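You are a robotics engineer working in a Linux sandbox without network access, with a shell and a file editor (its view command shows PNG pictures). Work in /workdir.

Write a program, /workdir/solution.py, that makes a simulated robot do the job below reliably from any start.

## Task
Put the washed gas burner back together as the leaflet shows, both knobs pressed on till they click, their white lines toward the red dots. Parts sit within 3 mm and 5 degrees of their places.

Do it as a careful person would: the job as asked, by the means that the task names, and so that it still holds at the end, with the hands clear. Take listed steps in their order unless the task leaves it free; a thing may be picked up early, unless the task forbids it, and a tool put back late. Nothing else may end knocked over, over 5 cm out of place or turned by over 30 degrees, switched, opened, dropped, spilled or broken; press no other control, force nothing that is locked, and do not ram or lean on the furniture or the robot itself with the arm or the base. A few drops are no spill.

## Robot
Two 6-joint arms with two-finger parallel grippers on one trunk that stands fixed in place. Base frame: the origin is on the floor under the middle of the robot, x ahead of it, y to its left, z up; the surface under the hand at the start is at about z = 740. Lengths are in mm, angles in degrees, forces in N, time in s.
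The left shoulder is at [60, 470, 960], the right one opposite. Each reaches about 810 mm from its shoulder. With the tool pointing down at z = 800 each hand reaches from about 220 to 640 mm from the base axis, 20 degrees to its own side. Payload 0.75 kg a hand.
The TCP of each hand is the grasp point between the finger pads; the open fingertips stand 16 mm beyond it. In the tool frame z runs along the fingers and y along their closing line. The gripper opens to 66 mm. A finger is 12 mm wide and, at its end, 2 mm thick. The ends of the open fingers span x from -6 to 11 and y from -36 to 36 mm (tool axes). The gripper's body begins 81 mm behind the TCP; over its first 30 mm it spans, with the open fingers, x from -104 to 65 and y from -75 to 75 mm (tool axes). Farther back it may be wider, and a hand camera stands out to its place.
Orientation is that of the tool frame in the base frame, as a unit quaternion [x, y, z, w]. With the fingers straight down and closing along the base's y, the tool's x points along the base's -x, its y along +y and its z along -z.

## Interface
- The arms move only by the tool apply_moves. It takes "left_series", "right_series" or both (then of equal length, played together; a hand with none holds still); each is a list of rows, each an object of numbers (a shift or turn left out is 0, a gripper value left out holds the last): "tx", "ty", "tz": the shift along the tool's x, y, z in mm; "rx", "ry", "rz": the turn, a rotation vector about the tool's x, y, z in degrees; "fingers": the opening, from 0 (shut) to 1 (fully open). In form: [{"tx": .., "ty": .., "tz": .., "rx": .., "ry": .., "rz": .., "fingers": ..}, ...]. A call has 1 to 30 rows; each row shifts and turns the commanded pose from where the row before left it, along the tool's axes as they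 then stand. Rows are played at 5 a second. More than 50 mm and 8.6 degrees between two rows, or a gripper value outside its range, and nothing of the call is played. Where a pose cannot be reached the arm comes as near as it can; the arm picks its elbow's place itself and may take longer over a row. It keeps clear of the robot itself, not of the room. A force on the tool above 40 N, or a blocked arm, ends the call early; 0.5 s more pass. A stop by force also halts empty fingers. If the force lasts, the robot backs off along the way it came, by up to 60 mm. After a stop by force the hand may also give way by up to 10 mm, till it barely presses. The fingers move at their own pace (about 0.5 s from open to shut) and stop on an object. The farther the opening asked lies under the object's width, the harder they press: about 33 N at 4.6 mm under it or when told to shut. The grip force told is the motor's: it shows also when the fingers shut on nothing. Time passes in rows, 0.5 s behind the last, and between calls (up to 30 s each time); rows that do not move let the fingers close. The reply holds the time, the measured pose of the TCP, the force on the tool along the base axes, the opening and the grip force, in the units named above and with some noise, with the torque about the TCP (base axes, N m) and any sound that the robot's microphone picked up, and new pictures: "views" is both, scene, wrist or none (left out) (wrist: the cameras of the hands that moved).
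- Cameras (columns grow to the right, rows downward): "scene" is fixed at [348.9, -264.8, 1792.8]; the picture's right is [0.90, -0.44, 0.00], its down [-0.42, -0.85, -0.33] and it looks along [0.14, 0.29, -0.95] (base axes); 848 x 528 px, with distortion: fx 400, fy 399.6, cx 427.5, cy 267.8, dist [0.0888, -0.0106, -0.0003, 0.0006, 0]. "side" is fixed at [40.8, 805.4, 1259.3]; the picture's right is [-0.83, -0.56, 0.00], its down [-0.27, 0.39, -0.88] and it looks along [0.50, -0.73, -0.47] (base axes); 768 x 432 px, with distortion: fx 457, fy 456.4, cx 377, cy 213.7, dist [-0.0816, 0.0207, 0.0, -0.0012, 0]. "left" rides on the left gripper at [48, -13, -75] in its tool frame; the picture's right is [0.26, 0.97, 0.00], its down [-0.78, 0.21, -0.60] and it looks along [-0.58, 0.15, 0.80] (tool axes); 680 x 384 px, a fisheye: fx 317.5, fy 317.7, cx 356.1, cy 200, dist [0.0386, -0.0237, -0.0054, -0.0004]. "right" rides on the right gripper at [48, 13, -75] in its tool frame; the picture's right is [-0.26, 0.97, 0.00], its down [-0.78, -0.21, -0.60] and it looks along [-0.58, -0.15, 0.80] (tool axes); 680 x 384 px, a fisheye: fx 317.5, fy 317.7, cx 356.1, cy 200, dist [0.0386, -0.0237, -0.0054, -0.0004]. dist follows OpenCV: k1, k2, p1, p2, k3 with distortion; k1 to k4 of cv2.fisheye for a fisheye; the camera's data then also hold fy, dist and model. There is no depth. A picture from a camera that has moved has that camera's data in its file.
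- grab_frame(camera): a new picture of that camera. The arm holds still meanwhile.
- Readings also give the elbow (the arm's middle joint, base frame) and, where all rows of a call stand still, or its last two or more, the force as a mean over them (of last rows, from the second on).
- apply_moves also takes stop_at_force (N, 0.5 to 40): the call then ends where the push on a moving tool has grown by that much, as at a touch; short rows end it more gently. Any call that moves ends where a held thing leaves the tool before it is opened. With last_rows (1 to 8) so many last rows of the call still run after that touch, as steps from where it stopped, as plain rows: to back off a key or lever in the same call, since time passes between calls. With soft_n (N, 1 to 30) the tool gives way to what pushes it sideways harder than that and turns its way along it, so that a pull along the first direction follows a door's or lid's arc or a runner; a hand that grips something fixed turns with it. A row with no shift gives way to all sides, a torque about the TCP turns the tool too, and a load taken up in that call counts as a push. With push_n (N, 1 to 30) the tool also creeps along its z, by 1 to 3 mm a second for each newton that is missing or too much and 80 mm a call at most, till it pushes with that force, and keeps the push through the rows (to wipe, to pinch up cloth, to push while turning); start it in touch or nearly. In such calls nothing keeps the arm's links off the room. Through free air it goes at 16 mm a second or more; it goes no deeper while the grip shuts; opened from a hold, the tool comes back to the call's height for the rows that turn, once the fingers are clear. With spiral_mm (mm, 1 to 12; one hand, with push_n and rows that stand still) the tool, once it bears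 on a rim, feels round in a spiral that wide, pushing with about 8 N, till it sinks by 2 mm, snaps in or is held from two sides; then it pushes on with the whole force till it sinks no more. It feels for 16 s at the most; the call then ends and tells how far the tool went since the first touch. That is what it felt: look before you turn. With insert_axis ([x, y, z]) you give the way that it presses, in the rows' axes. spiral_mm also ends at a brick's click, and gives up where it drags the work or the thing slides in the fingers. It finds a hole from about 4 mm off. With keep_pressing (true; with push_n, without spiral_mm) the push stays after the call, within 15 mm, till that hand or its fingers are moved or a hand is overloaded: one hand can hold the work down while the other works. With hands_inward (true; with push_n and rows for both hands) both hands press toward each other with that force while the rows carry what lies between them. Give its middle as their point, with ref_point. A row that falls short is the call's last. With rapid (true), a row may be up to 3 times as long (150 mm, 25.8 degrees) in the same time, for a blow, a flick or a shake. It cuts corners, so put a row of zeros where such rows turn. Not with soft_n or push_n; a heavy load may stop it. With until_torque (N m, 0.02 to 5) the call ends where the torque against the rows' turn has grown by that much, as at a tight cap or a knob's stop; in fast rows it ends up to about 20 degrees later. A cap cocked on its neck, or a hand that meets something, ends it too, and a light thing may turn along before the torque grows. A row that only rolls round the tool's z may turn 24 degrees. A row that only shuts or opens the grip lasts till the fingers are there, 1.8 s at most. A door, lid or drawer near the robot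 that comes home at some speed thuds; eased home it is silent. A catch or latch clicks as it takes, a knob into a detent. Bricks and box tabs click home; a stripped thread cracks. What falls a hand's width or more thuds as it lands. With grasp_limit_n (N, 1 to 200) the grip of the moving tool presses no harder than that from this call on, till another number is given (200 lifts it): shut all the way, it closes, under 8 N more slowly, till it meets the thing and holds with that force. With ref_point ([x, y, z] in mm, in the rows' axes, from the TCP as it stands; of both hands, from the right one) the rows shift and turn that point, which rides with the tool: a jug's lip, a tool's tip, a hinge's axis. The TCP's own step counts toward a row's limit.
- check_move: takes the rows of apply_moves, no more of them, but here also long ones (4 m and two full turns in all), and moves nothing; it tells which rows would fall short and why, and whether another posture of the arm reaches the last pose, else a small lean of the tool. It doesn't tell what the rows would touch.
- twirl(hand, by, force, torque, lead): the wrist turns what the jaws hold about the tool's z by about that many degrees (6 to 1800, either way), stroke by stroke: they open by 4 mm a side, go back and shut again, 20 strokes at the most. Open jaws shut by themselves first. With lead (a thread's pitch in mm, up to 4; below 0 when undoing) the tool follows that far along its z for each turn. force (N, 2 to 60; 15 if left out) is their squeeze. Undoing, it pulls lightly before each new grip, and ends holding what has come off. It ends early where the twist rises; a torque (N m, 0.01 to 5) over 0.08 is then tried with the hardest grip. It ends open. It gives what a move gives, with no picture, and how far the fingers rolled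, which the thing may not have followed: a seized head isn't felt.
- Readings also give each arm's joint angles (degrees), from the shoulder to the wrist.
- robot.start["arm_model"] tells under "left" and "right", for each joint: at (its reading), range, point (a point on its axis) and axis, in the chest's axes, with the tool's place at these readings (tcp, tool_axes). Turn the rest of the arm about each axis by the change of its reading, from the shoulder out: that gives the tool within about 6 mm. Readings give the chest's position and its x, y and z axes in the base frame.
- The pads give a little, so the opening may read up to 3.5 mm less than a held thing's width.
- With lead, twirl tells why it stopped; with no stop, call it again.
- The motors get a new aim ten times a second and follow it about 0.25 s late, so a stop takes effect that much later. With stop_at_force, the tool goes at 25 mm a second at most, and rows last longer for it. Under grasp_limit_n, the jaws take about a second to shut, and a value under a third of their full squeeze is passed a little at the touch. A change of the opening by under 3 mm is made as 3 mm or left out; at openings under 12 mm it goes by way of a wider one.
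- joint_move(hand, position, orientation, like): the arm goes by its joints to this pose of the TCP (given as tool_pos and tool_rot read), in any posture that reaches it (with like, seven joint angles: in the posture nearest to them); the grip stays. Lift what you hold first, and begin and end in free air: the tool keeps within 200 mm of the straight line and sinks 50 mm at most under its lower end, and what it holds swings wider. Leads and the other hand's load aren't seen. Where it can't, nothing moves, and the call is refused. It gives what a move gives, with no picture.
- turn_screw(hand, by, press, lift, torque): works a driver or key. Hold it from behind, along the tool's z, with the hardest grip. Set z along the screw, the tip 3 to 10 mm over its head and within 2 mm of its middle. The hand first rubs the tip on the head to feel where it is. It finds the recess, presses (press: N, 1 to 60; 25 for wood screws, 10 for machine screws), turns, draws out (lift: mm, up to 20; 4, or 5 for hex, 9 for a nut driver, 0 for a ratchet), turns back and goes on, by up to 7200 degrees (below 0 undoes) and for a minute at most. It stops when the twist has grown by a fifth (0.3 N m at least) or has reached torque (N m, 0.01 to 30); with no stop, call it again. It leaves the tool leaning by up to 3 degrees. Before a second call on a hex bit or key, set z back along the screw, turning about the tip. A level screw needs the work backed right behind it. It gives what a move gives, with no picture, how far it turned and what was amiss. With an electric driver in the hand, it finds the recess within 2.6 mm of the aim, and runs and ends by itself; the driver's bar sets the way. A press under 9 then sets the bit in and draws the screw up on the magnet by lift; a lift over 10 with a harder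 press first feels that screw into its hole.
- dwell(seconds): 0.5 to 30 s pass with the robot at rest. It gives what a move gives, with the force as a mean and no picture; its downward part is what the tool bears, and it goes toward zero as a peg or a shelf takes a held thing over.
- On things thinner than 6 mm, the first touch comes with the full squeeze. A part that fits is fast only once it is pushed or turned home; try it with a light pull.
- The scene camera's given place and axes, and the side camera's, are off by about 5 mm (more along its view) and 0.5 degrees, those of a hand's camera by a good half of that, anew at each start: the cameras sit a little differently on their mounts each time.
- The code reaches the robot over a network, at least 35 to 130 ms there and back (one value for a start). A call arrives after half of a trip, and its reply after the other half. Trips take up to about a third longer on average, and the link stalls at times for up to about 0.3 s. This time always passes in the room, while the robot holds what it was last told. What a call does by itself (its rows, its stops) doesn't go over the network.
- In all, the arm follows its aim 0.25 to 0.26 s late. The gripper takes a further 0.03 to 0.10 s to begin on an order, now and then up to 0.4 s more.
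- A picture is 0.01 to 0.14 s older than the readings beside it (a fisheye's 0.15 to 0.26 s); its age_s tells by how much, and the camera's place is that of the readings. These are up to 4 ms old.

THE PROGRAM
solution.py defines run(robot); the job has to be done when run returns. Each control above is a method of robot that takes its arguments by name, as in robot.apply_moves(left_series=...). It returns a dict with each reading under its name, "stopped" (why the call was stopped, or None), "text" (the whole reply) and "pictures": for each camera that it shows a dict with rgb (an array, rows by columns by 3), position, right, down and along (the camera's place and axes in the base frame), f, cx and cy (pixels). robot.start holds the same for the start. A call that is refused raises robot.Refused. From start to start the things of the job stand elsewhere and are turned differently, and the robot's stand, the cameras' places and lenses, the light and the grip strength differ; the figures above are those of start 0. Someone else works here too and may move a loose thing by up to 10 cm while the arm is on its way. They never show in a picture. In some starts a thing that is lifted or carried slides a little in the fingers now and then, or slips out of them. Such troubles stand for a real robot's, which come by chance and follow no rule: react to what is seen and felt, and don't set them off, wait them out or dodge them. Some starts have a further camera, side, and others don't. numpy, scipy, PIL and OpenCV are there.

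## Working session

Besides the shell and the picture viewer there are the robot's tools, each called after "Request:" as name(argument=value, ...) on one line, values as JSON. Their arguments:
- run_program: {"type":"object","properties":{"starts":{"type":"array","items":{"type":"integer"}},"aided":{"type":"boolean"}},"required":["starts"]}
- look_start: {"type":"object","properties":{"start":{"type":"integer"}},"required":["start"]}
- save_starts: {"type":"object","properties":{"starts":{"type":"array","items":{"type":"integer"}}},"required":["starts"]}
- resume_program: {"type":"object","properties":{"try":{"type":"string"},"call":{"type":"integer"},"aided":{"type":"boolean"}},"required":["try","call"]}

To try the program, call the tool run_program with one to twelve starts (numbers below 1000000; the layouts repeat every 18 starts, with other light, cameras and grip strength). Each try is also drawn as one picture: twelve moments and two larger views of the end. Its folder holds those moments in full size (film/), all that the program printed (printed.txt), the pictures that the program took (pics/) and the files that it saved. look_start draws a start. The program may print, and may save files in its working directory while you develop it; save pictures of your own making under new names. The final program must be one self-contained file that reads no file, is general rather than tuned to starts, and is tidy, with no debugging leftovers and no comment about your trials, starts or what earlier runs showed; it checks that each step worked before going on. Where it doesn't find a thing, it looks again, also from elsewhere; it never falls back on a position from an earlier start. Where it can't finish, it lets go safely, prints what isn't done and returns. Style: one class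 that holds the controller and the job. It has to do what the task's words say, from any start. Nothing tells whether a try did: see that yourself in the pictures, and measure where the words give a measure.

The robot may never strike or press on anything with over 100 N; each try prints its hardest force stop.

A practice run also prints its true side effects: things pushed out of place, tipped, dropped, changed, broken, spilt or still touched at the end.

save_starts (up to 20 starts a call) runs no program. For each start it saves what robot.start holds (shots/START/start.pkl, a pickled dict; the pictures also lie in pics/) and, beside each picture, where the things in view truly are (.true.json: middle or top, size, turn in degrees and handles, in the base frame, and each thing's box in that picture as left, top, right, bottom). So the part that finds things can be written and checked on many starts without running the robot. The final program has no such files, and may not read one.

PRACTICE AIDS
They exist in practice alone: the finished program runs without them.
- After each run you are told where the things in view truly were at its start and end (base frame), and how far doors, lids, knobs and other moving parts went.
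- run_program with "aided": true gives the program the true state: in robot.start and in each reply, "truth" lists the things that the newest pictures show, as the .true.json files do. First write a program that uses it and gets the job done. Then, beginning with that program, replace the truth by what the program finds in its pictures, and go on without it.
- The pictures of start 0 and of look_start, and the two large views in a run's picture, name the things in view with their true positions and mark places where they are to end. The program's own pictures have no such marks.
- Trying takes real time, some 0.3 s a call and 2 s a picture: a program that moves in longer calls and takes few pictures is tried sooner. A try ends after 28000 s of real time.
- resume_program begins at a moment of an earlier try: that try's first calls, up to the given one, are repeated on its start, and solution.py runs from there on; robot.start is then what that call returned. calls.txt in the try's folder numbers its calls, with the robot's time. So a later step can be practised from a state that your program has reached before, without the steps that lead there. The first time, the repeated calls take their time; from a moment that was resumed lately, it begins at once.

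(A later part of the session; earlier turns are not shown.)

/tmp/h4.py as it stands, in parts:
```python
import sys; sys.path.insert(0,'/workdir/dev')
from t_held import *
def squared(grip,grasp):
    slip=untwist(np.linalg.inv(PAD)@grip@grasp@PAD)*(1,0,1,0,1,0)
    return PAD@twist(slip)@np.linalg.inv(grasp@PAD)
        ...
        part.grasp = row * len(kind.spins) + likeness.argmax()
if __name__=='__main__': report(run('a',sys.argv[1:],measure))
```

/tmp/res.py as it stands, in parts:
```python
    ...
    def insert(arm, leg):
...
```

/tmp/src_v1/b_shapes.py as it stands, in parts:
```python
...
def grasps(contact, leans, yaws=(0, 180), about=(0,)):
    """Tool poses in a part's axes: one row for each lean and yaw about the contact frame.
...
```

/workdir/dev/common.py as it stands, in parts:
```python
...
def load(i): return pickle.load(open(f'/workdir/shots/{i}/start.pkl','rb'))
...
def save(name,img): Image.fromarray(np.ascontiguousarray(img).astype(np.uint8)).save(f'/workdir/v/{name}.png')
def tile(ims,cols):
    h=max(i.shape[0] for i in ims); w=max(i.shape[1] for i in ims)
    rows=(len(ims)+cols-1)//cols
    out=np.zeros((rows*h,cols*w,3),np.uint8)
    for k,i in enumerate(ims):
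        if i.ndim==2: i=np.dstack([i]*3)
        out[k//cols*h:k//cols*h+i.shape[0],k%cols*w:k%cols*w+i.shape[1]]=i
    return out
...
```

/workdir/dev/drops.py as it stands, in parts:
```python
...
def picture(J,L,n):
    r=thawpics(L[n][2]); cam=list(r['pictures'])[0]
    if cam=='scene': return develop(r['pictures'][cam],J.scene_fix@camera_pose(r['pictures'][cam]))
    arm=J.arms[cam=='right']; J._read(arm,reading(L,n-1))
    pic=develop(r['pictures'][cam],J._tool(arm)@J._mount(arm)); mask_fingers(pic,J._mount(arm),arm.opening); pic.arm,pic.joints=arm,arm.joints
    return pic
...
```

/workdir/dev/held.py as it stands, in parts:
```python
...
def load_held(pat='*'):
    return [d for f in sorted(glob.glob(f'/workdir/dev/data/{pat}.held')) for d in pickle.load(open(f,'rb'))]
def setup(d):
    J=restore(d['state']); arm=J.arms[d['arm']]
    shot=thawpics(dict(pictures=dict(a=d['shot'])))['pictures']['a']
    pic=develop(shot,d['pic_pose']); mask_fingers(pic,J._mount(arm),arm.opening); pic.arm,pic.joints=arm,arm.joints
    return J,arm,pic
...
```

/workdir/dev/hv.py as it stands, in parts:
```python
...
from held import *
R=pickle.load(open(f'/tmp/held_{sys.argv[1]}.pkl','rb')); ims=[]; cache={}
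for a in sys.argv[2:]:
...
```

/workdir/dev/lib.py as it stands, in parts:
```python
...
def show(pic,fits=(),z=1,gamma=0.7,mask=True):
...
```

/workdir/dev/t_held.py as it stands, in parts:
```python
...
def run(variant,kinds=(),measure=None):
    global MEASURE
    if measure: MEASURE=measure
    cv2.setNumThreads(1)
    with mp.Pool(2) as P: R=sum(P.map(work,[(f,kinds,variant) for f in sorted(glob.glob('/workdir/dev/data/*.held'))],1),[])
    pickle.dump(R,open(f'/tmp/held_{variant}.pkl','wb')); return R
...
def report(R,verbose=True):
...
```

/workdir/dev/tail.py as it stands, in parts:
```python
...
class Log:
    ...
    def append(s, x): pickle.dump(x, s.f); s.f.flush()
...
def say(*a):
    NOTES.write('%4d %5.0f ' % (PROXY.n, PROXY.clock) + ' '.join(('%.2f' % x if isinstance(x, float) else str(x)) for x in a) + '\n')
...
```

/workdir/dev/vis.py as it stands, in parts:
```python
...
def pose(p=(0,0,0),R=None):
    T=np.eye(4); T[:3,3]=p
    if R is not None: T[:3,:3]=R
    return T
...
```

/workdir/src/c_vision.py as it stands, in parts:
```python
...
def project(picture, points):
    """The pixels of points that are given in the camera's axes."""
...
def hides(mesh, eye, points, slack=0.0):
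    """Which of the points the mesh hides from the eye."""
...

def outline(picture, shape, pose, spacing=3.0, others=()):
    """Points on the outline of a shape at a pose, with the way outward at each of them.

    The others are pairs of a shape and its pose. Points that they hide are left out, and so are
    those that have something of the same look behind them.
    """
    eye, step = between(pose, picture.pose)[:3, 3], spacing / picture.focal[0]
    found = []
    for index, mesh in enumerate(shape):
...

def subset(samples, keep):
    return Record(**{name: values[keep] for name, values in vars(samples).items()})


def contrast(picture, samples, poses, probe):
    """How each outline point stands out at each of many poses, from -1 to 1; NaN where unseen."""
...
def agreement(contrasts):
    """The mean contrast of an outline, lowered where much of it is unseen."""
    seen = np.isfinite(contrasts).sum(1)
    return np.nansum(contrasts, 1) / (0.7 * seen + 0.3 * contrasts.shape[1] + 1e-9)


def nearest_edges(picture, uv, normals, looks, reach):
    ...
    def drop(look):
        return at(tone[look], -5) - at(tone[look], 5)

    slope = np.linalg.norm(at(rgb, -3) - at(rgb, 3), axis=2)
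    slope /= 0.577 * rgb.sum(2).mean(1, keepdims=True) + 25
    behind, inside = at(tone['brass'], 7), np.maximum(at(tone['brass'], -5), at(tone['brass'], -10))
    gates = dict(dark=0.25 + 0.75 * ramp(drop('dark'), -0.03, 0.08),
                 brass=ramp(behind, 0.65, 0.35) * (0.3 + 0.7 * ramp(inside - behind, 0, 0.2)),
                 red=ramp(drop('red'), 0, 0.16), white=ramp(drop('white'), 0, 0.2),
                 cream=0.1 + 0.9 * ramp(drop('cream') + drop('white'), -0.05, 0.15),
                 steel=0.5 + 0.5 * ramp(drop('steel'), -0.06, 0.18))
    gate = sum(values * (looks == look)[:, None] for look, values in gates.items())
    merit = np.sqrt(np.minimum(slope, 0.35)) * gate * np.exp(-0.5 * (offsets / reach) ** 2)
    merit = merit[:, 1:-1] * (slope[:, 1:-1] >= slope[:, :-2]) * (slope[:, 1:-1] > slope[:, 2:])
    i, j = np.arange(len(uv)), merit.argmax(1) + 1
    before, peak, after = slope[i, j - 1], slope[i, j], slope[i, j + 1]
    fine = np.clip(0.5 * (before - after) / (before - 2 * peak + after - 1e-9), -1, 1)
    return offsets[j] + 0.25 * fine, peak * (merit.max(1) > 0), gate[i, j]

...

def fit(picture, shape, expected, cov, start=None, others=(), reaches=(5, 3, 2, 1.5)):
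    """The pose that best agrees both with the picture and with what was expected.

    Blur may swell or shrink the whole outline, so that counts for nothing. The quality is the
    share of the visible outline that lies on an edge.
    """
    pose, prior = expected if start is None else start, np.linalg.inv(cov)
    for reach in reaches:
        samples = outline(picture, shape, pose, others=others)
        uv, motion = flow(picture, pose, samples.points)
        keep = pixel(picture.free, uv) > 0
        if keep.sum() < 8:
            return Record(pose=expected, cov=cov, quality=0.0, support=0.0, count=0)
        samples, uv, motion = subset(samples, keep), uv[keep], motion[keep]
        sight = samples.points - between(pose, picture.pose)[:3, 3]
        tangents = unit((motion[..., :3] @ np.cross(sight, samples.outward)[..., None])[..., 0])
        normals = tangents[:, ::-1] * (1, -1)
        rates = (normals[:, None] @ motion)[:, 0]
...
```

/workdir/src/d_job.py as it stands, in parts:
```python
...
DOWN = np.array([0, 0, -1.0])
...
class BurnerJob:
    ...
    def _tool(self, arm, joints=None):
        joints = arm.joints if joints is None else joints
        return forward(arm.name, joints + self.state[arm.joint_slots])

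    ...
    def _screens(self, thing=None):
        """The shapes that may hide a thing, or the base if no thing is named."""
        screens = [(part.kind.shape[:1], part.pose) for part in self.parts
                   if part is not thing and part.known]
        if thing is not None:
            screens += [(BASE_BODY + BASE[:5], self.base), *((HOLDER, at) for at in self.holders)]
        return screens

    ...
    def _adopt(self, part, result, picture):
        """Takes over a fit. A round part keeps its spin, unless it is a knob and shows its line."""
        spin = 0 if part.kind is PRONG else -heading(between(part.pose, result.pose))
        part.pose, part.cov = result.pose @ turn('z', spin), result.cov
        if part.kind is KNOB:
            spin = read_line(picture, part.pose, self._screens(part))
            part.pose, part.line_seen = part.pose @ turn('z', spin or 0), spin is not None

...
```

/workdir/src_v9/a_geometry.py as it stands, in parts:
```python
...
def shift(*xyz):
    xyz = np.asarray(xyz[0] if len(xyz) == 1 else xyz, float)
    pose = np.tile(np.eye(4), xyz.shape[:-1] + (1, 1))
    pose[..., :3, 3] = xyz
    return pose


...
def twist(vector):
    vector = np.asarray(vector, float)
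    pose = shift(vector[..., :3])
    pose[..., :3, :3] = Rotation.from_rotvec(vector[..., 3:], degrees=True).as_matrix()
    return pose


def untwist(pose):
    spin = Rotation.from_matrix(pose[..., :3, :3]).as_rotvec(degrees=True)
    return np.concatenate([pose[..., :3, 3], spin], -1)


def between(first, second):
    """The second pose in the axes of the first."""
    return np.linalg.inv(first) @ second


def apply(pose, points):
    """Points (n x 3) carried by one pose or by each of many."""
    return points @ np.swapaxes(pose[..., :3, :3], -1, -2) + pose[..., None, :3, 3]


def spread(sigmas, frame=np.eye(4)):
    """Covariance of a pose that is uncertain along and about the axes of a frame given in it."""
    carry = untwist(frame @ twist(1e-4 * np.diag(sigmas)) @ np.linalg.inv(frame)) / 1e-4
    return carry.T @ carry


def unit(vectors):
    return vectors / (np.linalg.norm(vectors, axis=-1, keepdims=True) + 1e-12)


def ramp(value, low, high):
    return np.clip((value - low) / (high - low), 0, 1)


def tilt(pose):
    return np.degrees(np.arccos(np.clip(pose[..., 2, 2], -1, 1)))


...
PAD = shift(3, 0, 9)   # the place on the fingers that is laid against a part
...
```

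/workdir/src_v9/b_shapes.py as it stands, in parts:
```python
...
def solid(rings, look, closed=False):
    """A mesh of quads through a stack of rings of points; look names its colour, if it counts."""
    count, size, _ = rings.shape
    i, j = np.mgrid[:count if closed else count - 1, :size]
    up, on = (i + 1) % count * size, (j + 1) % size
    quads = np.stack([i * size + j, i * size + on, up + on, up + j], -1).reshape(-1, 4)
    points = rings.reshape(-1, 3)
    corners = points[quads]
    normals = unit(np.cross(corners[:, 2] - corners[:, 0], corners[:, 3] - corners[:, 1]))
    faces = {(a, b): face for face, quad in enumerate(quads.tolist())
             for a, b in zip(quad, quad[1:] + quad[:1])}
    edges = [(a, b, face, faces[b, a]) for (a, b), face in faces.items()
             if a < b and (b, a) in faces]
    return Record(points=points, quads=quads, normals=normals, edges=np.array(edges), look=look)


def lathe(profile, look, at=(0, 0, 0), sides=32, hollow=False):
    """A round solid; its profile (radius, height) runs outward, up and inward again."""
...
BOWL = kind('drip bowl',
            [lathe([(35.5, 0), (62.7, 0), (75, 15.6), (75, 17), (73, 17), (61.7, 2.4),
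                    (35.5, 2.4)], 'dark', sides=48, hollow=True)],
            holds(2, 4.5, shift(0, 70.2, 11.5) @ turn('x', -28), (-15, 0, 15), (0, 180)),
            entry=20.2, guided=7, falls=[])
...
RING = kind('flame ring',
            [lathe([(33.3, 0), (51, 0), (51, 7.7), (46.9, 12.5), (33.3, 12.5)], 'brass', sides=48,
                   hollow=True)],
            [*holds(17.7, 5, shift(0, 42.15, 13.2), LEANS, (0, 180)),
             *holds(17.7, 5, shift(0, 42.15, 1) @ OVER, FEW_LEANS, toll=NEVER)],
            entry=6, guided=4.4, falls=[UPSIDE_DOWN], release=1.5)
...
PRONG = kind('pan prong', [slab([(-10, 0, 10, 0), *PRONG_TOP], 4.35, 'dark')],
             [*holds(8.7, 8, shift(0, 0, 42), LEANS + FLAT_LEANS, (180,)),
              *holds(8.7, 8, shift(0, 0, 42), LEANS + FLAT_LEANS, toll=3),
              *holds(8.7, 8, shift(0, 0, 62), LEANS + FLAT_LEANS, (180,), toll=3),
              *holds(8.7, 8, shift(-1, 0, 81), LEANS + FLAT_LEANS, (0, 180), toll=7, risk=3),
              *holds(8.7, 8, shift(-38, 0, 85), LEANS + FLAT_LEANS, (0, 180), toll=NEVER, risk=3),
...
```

View /workdir/v/f.png

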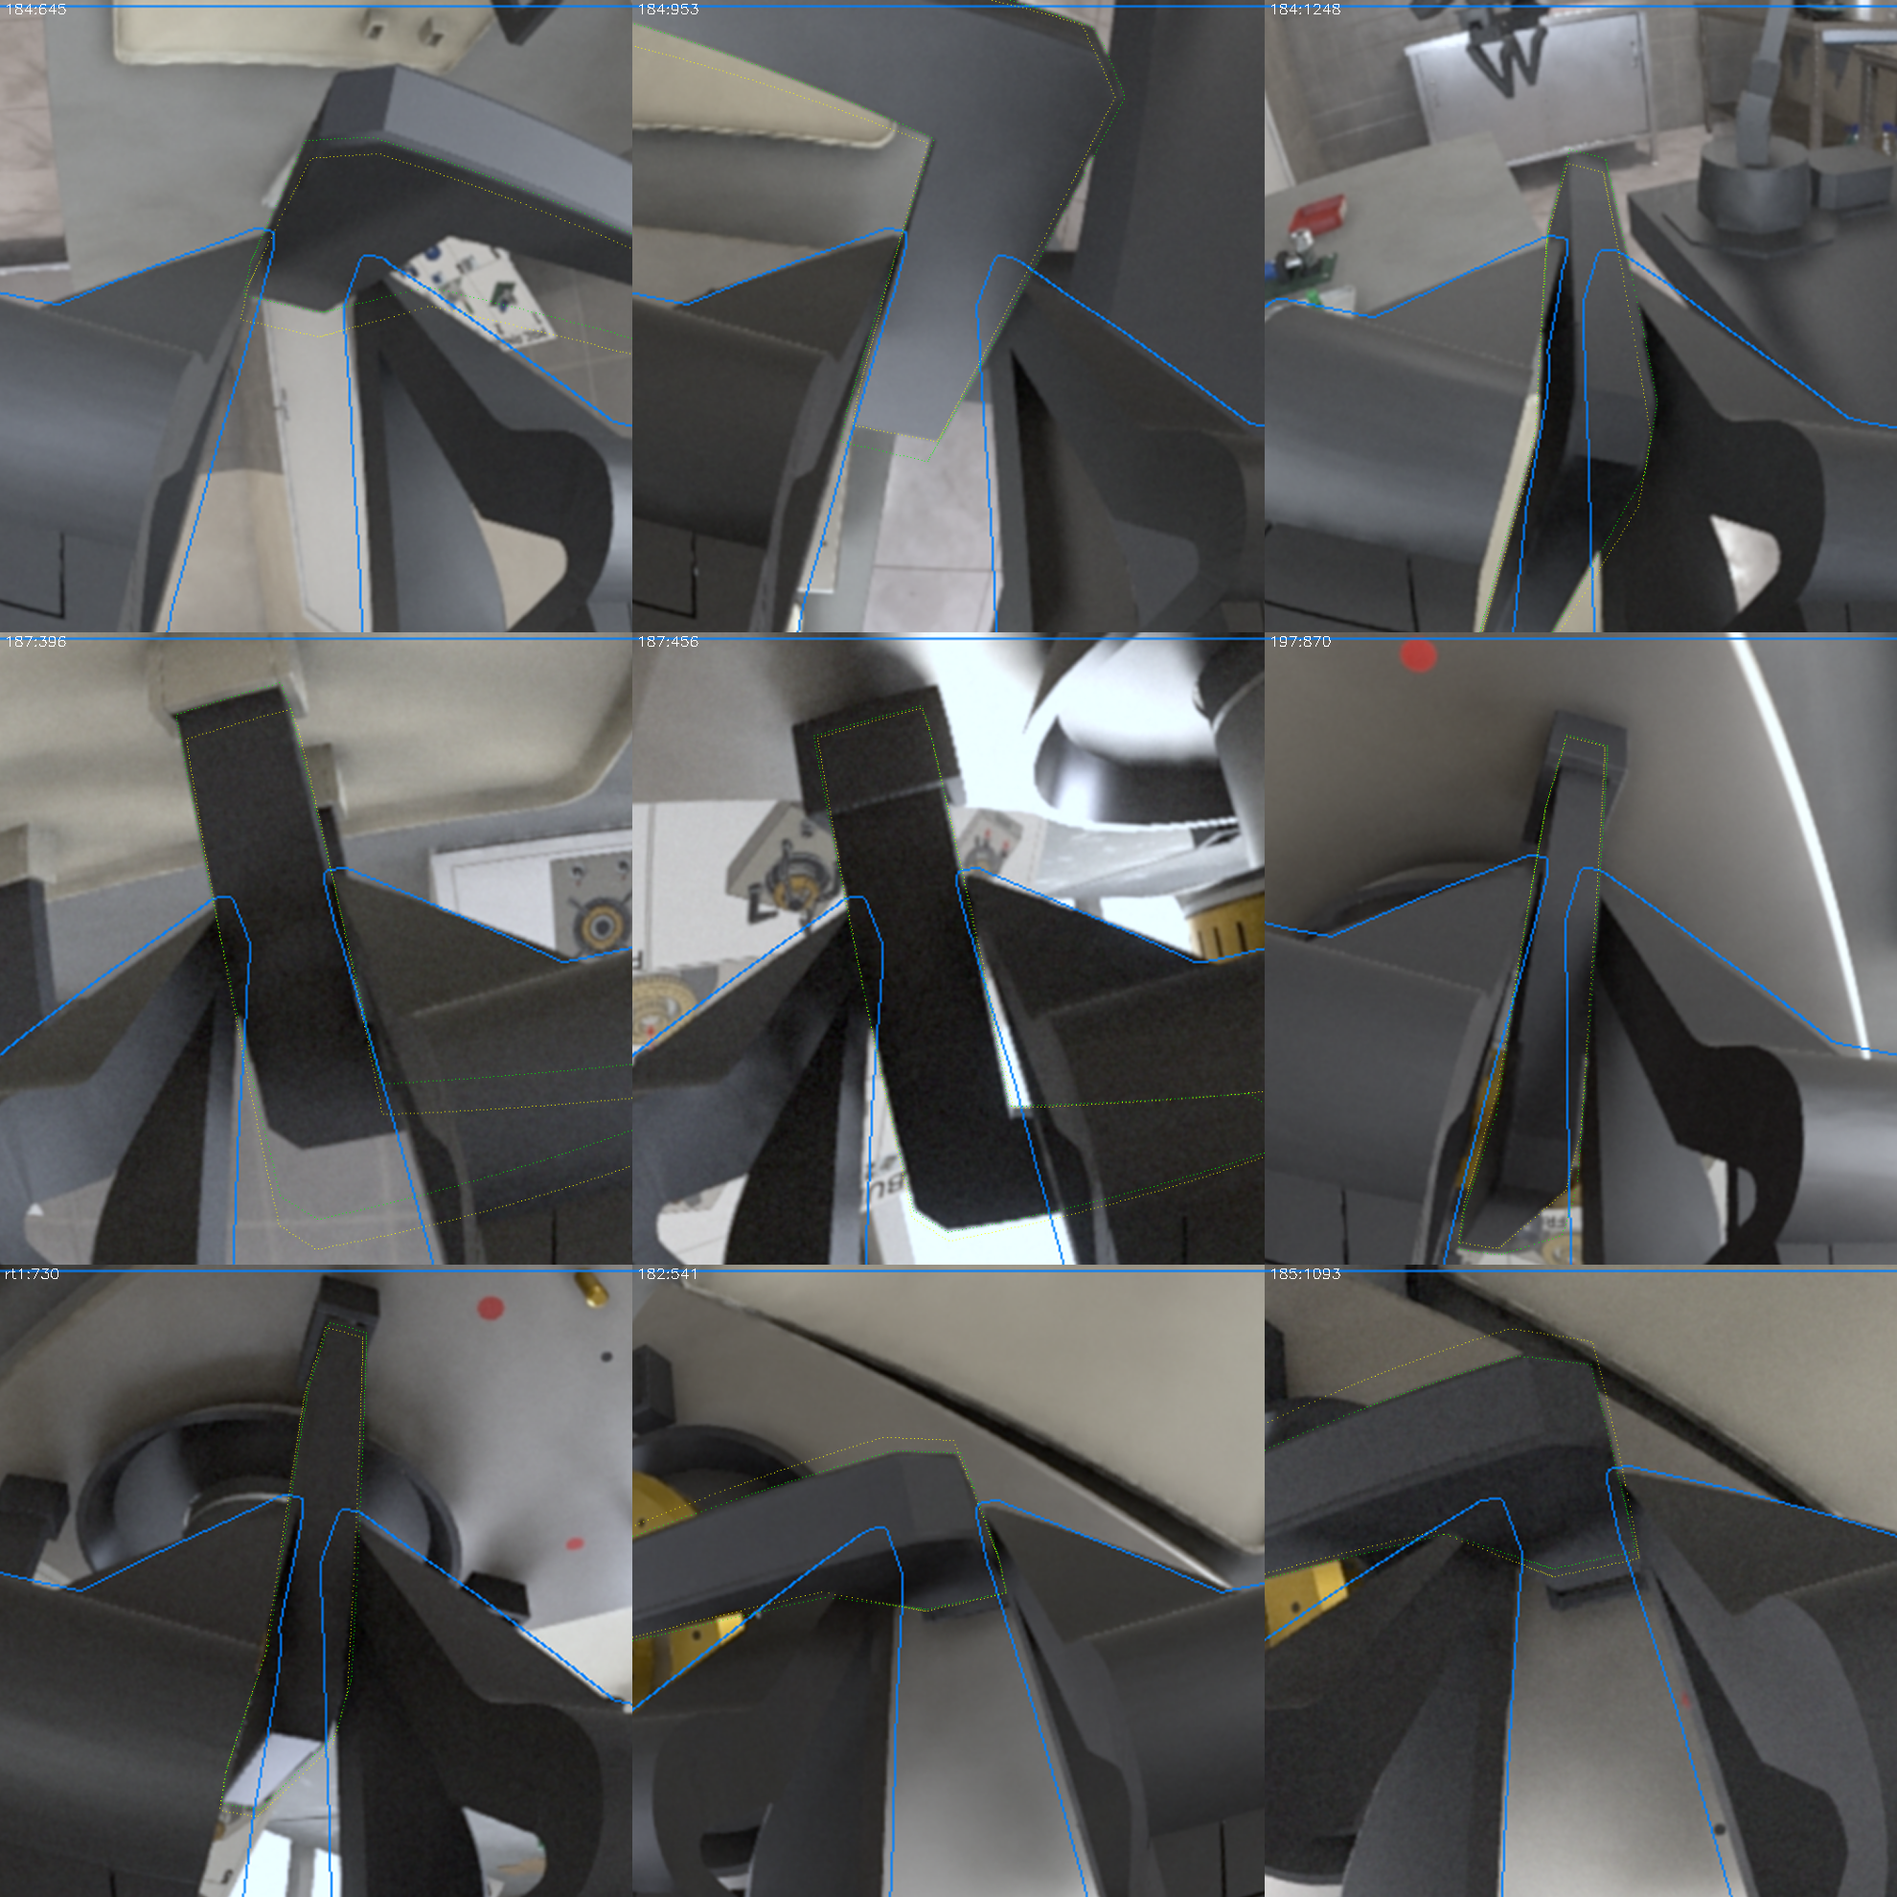

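```bash
cd /workdir; python - <<'E'
p='src/c_vision.py'; s=open(p).read()
old=s[s.index("def outline("):s.index("def subset(")]
new='''def outline(picture, shape, pose, spacing=3.0, others=(), folds=False):
    """Points on the outline of a shape at a pose, with the way outward at each of them.

    The others are pairs of a shape and its pose. Points that they hide are left out, and so are
    those that have something of the same look behind them. From close by, a dark thing's gloss
    also shows its folds, the sharp edges within its outline.
    """
    eye, step = between(pose, picture.pose)[:3, 3], spacing / picture.focal[0]
    found = []
    for index, mesh in enumerate(shape):
        if mesh.look:
            front = np.sum(mesh.normals * (eye - mesh.points[mesh.quads[:, 0]]), 1) > 0
            fronts = front[mesh.edges[:, 2:]].sum(1)
            shown = (fronts == 1) | (fronts == 2) & mesh.sharp & (folds and mesh.look == 'dark')
            edges, looks = mesh.edges[shown], np.where(fronts[shown] == 1, mesh.look, 'fold')
            a, b = mesh.points[np.where(front[edges[:, 2:3]], edges[:, :2], edges[:, 1::-1]).T]
            lengths = np.linalg.norm(unit(a - eye) - unit(b - eye), axis=1)
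            ends = np.cumsum(lengths)
            along = np.arange(step / 2, lengths.sum(), step)
            k = np.minimum(np.searchsorted(ends, along), len(ends) - 1)
            points = b[k] + (a - b)[k] * ((ends[k] - along) / lengths[k])[:, None]
            outward = unit(np.cross((b - a)[k], eye - points))
            found.append((points, outward, np.full(len(k), index), looks[k]))
    points, outward, meshes, looks = map(np.concatenate, zip(*found))
    grain = (np.linalg.norm(points - eye, axis=1) * (looks != 'fold'))[:, None] / picture.focal[0]
    keep = np.ones(len(points), bool)
    for things, at, margins in [(shape, pose, (1.2,)), *((*other, (1.2, 5)) for other in others)]:
        into = between(at, pose)
        own_eye = apply(into, eye[None])[0]
        for mesh, margin in product(things, margins):
            alike = (looks == mesh.look)[:, None]
            if margin < 2 or alike.any():
                rays = apply(into, points + outward * grain * margin) - own_eye
                keep &= ~hides(mesh, own_eye, own_eye + rays * np.where(alike, 3, 1), 0.3)
    return subset(Record(points=points, outward=outward, meshes=meshes, looks=looks), keep)


'''
s=s.replace(old,new)
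s=s.replace("steel=0.5 + 0.5 * ramp(drop('steel'), -0.06, 0.18))","steel=0.5 + 0.5 * ramp(drop('steel'), -0.06, 0.18), fold=0.6)")
s=s.replace("start=None, others=(), reaches=(5, 3, 2, 1.5)):","start=None, others=(), reaches=(5, 3, 2, 1.5), folds=False):")
s=s.replace("        samples = outline(picture, shape, pose, others=others)\n        uv, motion","        samples = outline(picture, shape, pose, 3, others, folds)\n        uv, motion")
open(p,'w').write(s)
p='src/a_geometry.py'; s=open(p).read()
p='src/b_shapes.py'; s=open(p).read()
s=s.replace('''    edges = [(a, b, face, faces[b, a]) for (a, b), face in faces.items()
             if a < b and (b, a) in faces]
    return Record(points=points, quads=quads, normals=normals, edges=np.array(edges), look=look)''','''    edges = np.array([(a, b, face, faces[b, a]) for (a, b), face in faces.items()
                      if a < b and (b, a) in faces])
    sharp = normals[edges[:, 2:]].prod(1).sum(1) < 0.6
    return Record(points=points, quads=quads, normals=normals, edges=edges, sharp=sharp, look=look)''')
open(p,'w').write(s)
E
cat > /tmp/h5.py <<'E'
import sys; sys.path.insert(0,'/workdir/dev')
from t_held import *
sys.path.insert(0,'/tmp')
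from h4 import squared
def starts(picture, shape, expected, cov, others=(), tries=3):
    random = np.random.default_rng(0)
    draws = random.multivariate_normal(np.zeros(6), cov, 3000)
    samples = outline(picture, shape, expected, 2, others)
    samples = subset(samples, np.s_[::len(samples.points) // 150 + 1])
    size = np.ptp(shape[0].points, axis=0).max()
    for share, kept in ((0.35, 60), (0.15, 60), (0, tries)):
        merit = agreement(contrast(picture, samples, expected @ twist(draws), 0.5 + share * size / 8))
        draws = draws[np.argsort(-merit)[:kept]]
        if share:
            draws = np.repeat(draws, 25, 0) + share * random.multivariate_normal(np.zeros(6), cov, 25 * kept)
    return list(expected @ twist(draws))
def measure(self,arm,picture):
    part, tool = arm.held, self._tool(arm)
    kind, screens = part.kind, self._screens(part)
    grip=squared(part.grip,kind.grasps.reshape(-1,4,4)[part.grasp])
    pad, sway = np.linalg.inv(grip) @ PAD, 3 if kind in (BOWL, RING) or part.hold.risk>5 else 0.5
    P=part.pose=tool@grip
    down=unit(DOWN-tool[:3,1]*(tool[:3,1]@DOWN)); d=np.r_[down@P[:3,:3],0,0,0]
    c0=spread([1,0.4,1,sway,1.5,sway],pad); c1=spread([1.5,0.4,1.5,sway,3,sway],pad)+np.outer(8*d,8*d); c2=spread([5,0.5,5,2*sway,15,2*sway],pad)+np.outer(8*d,8*d)
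    F=lambda cov,start=None,reaches=(5,3,2,1.5): fit(picture,kind.shape,P,cov,start,screens,reaches,True)
    H=[F(c0,None,(2,1.5)),F(c0)]
    if max(h.support for h in H)<0.92:
        H+=[F(c1,P@twist(s*d)) for s in np.arange(-7.5,21,2.5)]
        H+=[F(c2,s) for s in starts(picture,kind.shape,P,c2,screens)]
    D=[np.sqrt(m@np.linalg.solve(c1-np.outer(7*d,7*d),m)) for m in (untwist(between(P,h.pose)) for h in H)]
    S=[(h.support-0.04*dd*np.sqrt(100/max(h.count,1)))*(h.count>0.6*H[0].count) for h,dd in zip(H,D)]
    k=int(np.argmax(S)); best=H[k]
    lib.say('held',k,best.support,best.count,[(h.quality,h.support,h.count,dd,between(tool,h.pose)) for h,dd in zip(H,D)])
    if best.support > 0.45 and best.count > 20:
        self._adopt(part, best, picture)
        part.grip = between(tool, part.pose)
        row = part.grasp // len(kind.spins)
        likeness = (part.grip @ kind.grasps[row])[:, :3, :3].trace(0, 1, 2)
        part.grasp = row * len(kind.spins) + likeness.argmax()
if __name__=='__main__': report(run('b',sys.argv[1:],measure))
E
cd dev; time python /tmp/h5.py prong knob cap bowl | cut -c1-170
```

```text
burner cap 51 near 36 rms near [0.93 1.34 0.91 1.39 0.  ] all [0.95 1.31 0.9  1.39 0.  ] bad 1 near 1
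    rt1 497 3 257 N [-1.2 -3.   0.2 -0.7  0. ] moved [ 0.2  0.  -0.5  0.   0.3 -0. ] [5, 0.67, 101]
drip bowl 42 near 28 rms near [0.42 0.68 0.65 0.5  0.  ] all [0.62 0.91 0.84 0.46 0.  ] bad 0 near 0
knob 139 near 77 rms near [1.01 1.19 1.68 3.17 2.7 ] all [ 1.07  1.18  1.66  2.74 23.74] bad 25 near 11
    rt1 1039 0 317   [-2.1 -0.9 -1.5  0.8 78.5] moved [-0.6  0.5  1.9  0.  -0.2  0. ] [6, 0.74, 221]
    rt1 1042 1 317   [  1.4  -1.7  -1.9   0.7 119.3] moved [-0.1 -0.3  0.9 -0.  -0.8  0.1] [3, 0.73, 214]
    rt1 1063 0 128   [ 0.8  0.6 -1.3 -0.5  6.4] moved [ -3.3  -0.8   0.8  23.9   1.7 121.4] [14, 0.68, 219]
    rt1 1223 2 42 N [-0.4  0.8 -5.1 12.8 20.9] moved [ -8.7   0.   -6.5   4.7 -11.1  -4.2] [16, 0.54, 162]
    t10 886 0 569   [  1.2  -0.4  -0.9  -0.8 -55.8] moved [-0.1  0.   0.2  0.  -0.5  0. ] [0, 1.0, 94]
    t10 889 1 569   [ -0.7   0.6  -1.7   0.8 -85. ] moved [ 0.  -0.2 -0.   0.2  0.2  0.1] [16, 0.94, 93]
    t10 910 0 111   [  2.6   0.2  -5.1  -2.2 104.4] moved [   2.4    0.1    3.1    2.7   -1.4 -122.8] [4, 0.71, 208]
    t13 953 1 112 N [-0.4 -2.1 -1.6  3.2  4.5] moved [ 0.1 -0.  -0.2  0.1  0.8 -2.6] [4, 0.62, 213]
    t13 969 4 111 N [-0.9 -1.7 -1.7  3.4  3.2] moved [-0.1 -0.   0.2 -0.   0.  -0.3] [0, 0.64, 207]
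    t14 957 4 79 N [ 1.  -2.4  0.8  4.6  1.4] moved [ 0.3  0.1 -0.7  0.1 -1.9 -0.2] [5, 0.87, 195]
    t14 988 0 506   [  -0.2    2.2   -0.6    0.5 -115.5] moved [ 0.2  0.4  0.4 -0.  -0.   0.1] [6, 0.67, 201]
    t14 991 1 506   [ 4.  -3.2 -0.8  0.4 42.4] moved [ 0.1 -0.3 -0.6  0.1  0.9 -0.2] [1, 0.67, 204]
    t14 1014 2 506   [ 2.7 -5.8 -2.4  1.  33. ] moved [-0.7  0.4  2.5 -0.1 -2.3  0.2] [14, 0.69, 200]
    t14 1034 0 42   [-2.4  0.2 -0.6 -0.2 31.6] moved [ 2.3 -0.6  0.9  0.3 -1.8 -0.1] [7, 0.75, 197]
    182 703 0 188   [-0.1 -0.7 -0.1  0.8 -3.5] moved [-1.8  0.  -0.4  1.2  1.5  2.5] [3, 0.89, 230]
    182 810 0 474   [  0.1   0.2  -0.5   0.5 -86.2] moved [-1.9 -0.1 -0.4 -0.1 -0.8 -0.2] [16, 0.93, 145]
    182 813 1 474   [  -1.2   -0.7   -0.7    0.4 -106. ] moved [-0.1  0.   0.1  0.1  0.3  0.3] [5, 0.93, 145]
    182 835 0 81   [ 2.2 -0.8 -0.2 -2.2 14.6] moved [  0.2   0.2   2.8   7.8  -1.9 -40.4] [4, 0.61, 197]
    183 1010 3 98 N [ 0.4 -0.9 -1.5  5.5  2.5] moved [ 1.  -0.5 -1.4  0.1  0.9 -1. ] [6, 0.7, 194]
    184 1327 2 117 N [ 2.9 -1.1 -2.8 -4.7  1.6] moved [ 2.4  0.7 -5.2 -0.1 -3.5 -1.6] [3, 0.55, 200]
    184 1358 4 117 N [1.1 0.1 0.1 9.4 0.5] moved [ 1.8 -0.6 -2.6  0.5 -5.3  0.5] [15, 0.65, 202]
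    184 1455 2 119 N [ 0.3  1.  -0.7  4.9 -1. ] moved [ 0.3 -0.3  0.1  0.1 -1.1 -0. ] [1, 0.65, 179]
    187 954 2 119 N [-0.1 -1.  -2.   5.3  0.1] moved [ 0.8 -0.3 -0.9  0.1  1.9  0.2] [1, 0.69, 188]
    189 933 2 118 N [ 0.6 -0.7 -2.3  5.2 -1.1] moved [ 0.9 -0.2 -1.7 -0.   3.1  0.1] [1, 0.72, 171]
    197 956 2 119 N [ 3.4 -0.7 -4.7  1.5  0.6] moved [-1.8  0.5  2.4  0.5 -3.8 -0.3] [14, 0.85, 110]
pan prong 280 near 116 rms near [0.98 0.94 1.62 1.19 0.99] all [1.32 1.63 1.98 1.12 1.02] bad 13 near 6
    t14 536 3 154 N [-1.7 -1.3 -4.4 -1.1 -0.7] moved [ 1.1  0.   1.1  0.1  1.8 -0.1] [6, 0.76, 211]
    t14 870 2 5 N [-1.9  0.3  3.8 -0.8  1. ] moved [-0.2 -0.1 -3.2  0.3 -0.6  0.1] [3, 0.87, 124]
    183 633 2 5 N [-0.6 -2.2  3.9  0.5  0.3] moved [-0.7  0.1 -3.6 -0.4  1.9 -0.6] [4, 0.89, 127]
    184 591 1 117   [-2.2  4.1 -1.2  2.  -4.2] moved [ 0.4  0.3 -0.2  0.3 -0.9  0.2] [1, 0.97, 154]
    184 953 0 174   [-2.4  2.5  7.6  3.7 -2.8] moved [-0.1 -0.4 -3.  -0.8 -3.8  2.3] [16, 0.79, 204]
    184 1248 0 4   [-3.1  6.   3.8 -0.9  0. ] moved [ 3.2 -0.3  0.7 -0.1 -0.4  0. ] [3, 0.91, 150]
    184 1251 1 4 N [ 0.4  0.   3.6 -0.7 -0.4] moved [-0.1  0.   0.2  0.2  0.1  0.2] [1, 0.95, 118]
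    185 1213 0 127   [-0.2  2.5  6.6 -1.7  0.7] moved [ 0.5  0.  -4.  -0.3 -2.6  0.3] [2, 0.9, 147]
    187 396 0 155   [ 3.   0.4 10.4  2.2 -2.3] moved [ 2.6 -0.5  5.8  0.2  6.7 -0.5] [15, 0.71, 178]
    187 815 2 46 N [-0.3  0.3  4.4 -0.6 -0.1] moved [-0.8  0.1 -1.9  0.1 -0.2 -0.4] [4, 0.91, 111]
    197 606 0 168   [-2.7 -7.9 -0.5 -1.  -1.1] moved [-0.4  0.1  1.3  0.3 -0.6 -0.3] [1, 0.94, 304]
    197 622 2 168 N [-0.5 -0.  -4.2  3.7 -0. ] moved [-3.5 -0.2  1.9 -0.5 -5.   0.4] [3, 0.94, 179]
    197 648 1 133   [-2.4 -5.5 -1.8  1.6  2.8] moved [-0.9  0.1 -0.2  0.1  1.1  0.1] [4, 0.93, 96]
real	1m58.316s
user	3m41.944s
sys	0m2.220s
```

```bash
cd /workdir/dev; cat > hv2.py <<'E'
"""hv2.py VARIANT run:n ... : refit overlay with folds"""
import sys
from held import *
R=pickle.load(open(f'/tmp/held_{sys.argv[1]}.pkl','rb')); ims=[]; cache={}
for a in sys.argv[2:]:
    r,n=a.split(':'); n=int(n)
    x=[x for x in R if x['run'].endswith(r) and x['n']==n][0]
    if x['run'] not in cache: cache={x['run']:load_held(x['run'])}
    d=[d for d in cache[x['run']] if d['n']==n][0]
    J,arm,pic=setup(d); p=arm.held; tool=J._tool(arm)
    f=fit(pic,p.kind.shape,tool@x['grip'],np.eye(6)*1e-6,None,J._screens(p),(1.5,),True)
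    z=2 if p.kind is PRONG else 4
    im=show(pic,[f],z)
    im=(im[0:700,380:1080] if p.kind is PRONG else im[220:940,1060:1780]).copy(); im=cv2.resize(im,(660,660)); cv2.putText(im,f'{r}:{n} {x["err"].round(1)}',(4,14),0,0.5,(255,255,255),1); ims.append(im)
save('f',tile(ims,3))
E
python hv2.py b 187:838 192:730 189:933 187:954 183:1010 197:956
```

```text
(no output)
```

View /workdir/v/f.png

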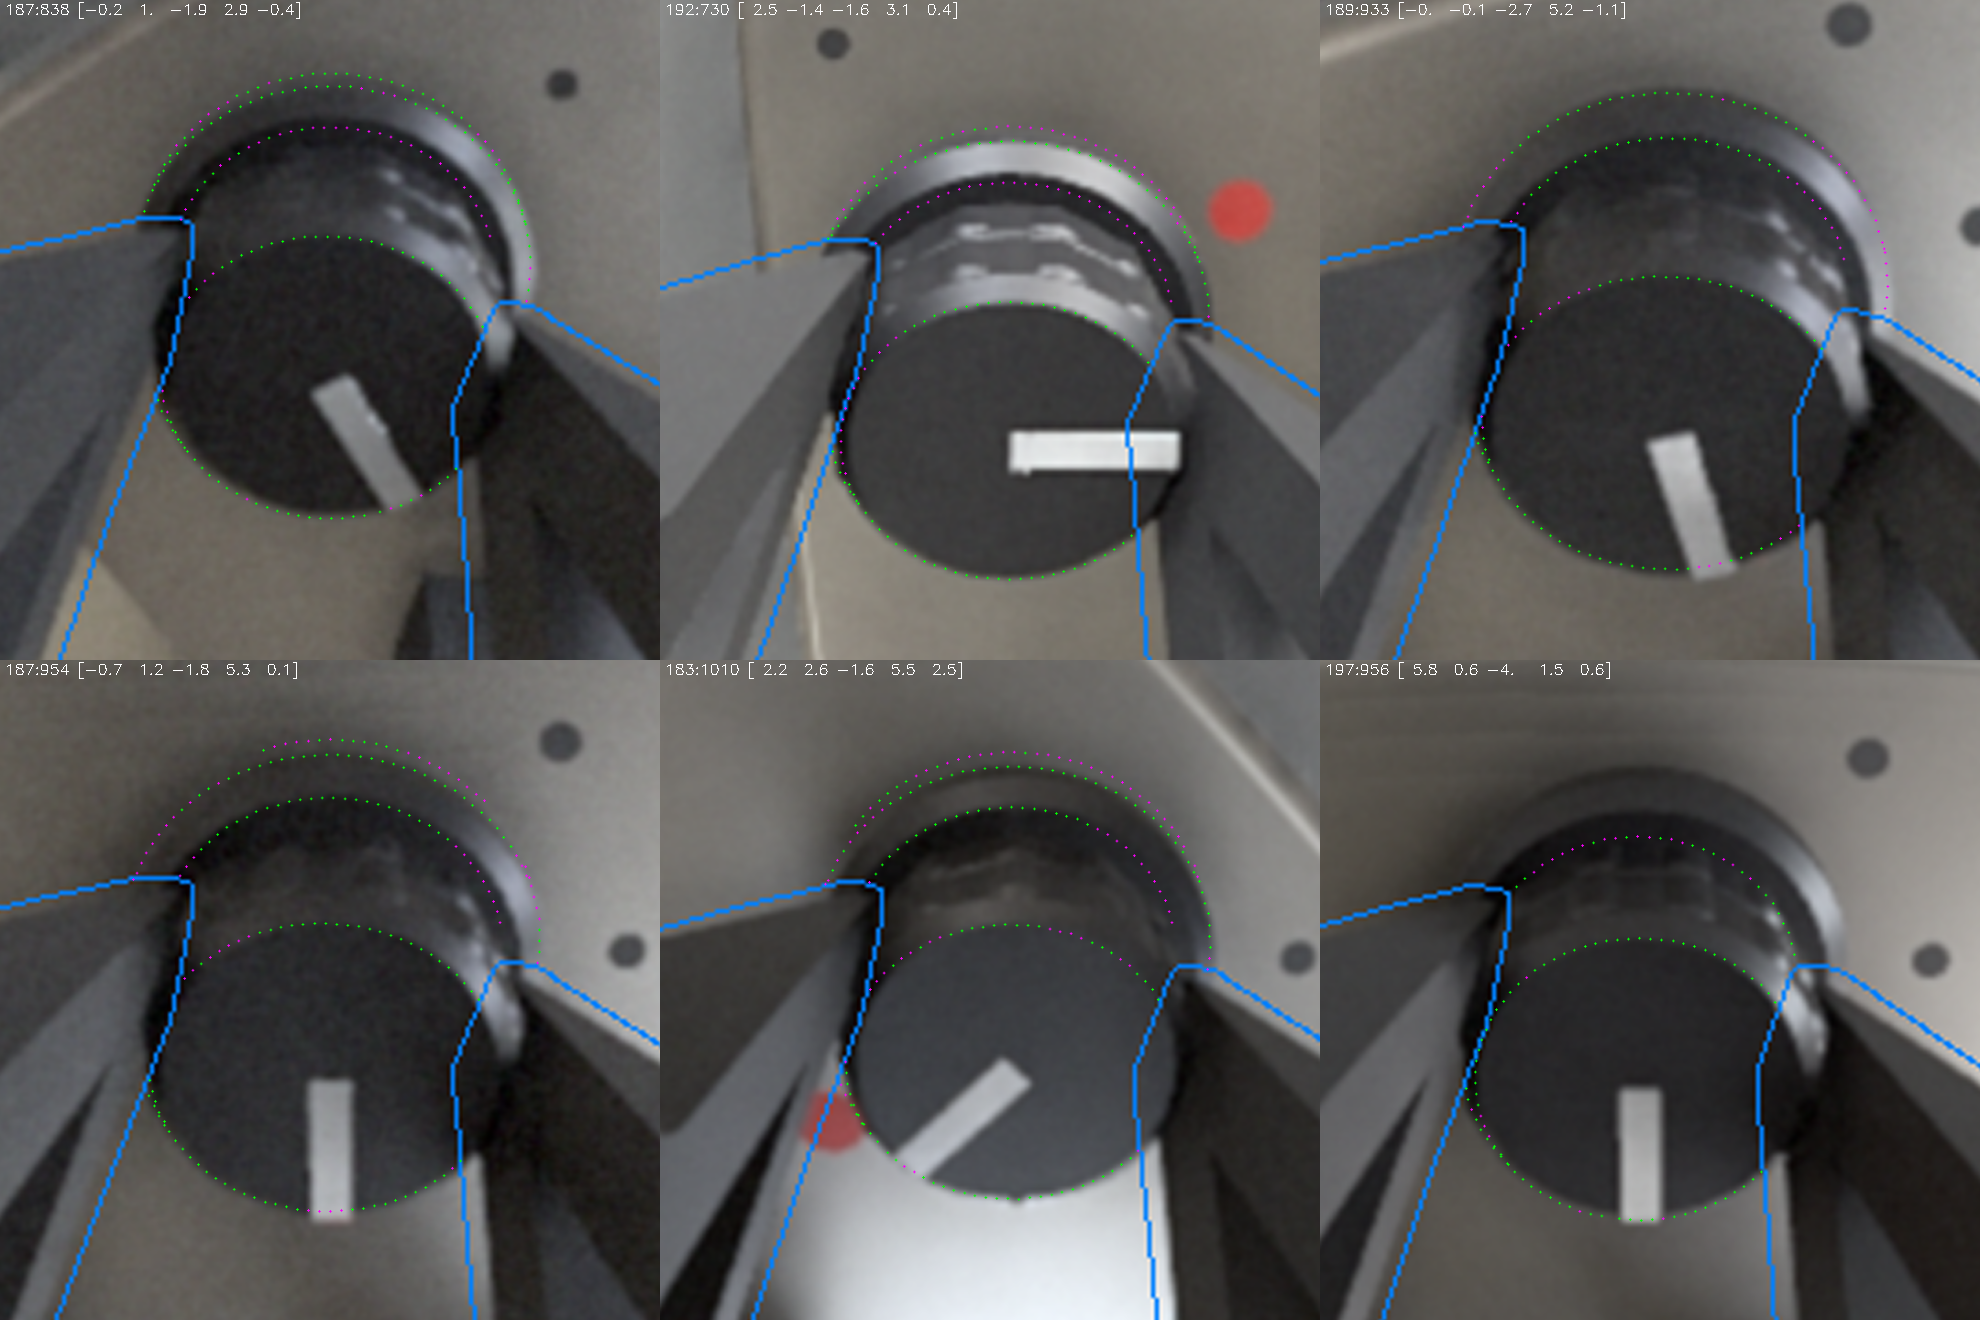

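```bash
cd /workdir/dev; cat > /tmp/k1.py <<'E'
import sys; sys.path.insert(0,'/workdir/dev')
from t_held import *
R=[r for r in pickle.load(open('/tmp/held_b.pkl','rb')) if r['kind']=='knob']
rs,zs=np.arange(12,20.6,.1),np.arange(-1,25.6,.1); groups={}
TOP=[lathe([(13.6,23.9),(13.6,24)],'dark')]
for run in sorted({r['run'] for r in R}):
    D={d['n']:d for d in load_held(run)}
    for r in R:
        if r['run']!=run: continue
        d=D[r['n']]
        if not d['truth'] or not (d['truth']['tilt']<1.2 or r['k']==0 and abs(r['err0'][3])<1.5): continue
        J,arm,pic=setup(d); W=d['world']; G=r['grip'] if d['truth']['tilt']<1.2 else r['before']
        if d['truth']['tilt']<1.2:
            T=W@G@shift(0,0,24); T[:3,:3]=np.eye(3); G=np.linalg.inv(W)@T@shift(0,0,-24)
        if tilt(W@G)>30: continue
        P=J._tool(arm)@G
        f=fit(pic,TOP,P,spread([1,1,.7,.01,.01,.01]),None,(),(3,2,1.5))
        if f.support<.7: continue
        P=f.pose; eye=between(P,pic.pose)[:3,3]; el=np.degrees(np.arctan2(np.hypot(*eye[:2]),eye[2]-10)); a0=np.arctan2(eye[1],eye[0])
        ang=a0+np.radians(np.arange(-50,51,4))
        RR,ZZ,AA=np.meshgrid(rs,zs,ang,indexing='ij')
        g=np.log(pic.rgb.sum(2)+40); mag=np.hypot(cv2.Sobel(g,cv2.CV_32F,1,0),cv2.Sobel(g,cv2.CV_32F,0,1))
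        uv=project(pic,apply(between(pic.pose,P),np.stack([RR*np.cos(AA),RR*np.sin(AA),ZZ],-1).reshape(-1,3))).astype(np.float32).reshape(-1,len(ang),2)
        v=np.minimum(cv2.remap(mag,uv,None,cv2.INTER_LINEAR),0.8).mean(1).reshape(len(rs),len(zs))
        groups.setdefault(int(el//12),[]).append(v)
ims=[]
for k in sorted(groups):
    m=np.mean(groups[k],0); print(k*12,len(groups[k])); im=cv2.resize((255*m/m.max()).T[::-1].astype(np.uint8),None,fx=4,fy=4); im=cv2.cvtColor(im,cv2.COLOR_GRAY2RGB)
    for r_,z_ in [(19,0),(19,3.9),(15.5,4.9),(15,21.1),(13.6,24)]: cv2.circle(im,(int((r_-12)*40),int((25.5-z_)*40)),4,(255,0,0),-1)
    for r_ in range(12,21): cv2.line(im,((r_-12)*40,0),((r_-12)*40,1060),(0,90,0))
    for z_ in range(0,26): cv2.line(im,(0,int((25.5-z_)*40)),(340,int((25.5-z_)*40)),(0,90,0))
    ims.append(im)
save('f',np.hstack(ims))
E
python /tmp/k1.py
```

```text
0 2
12 9
24 29
36 8
48 2
```

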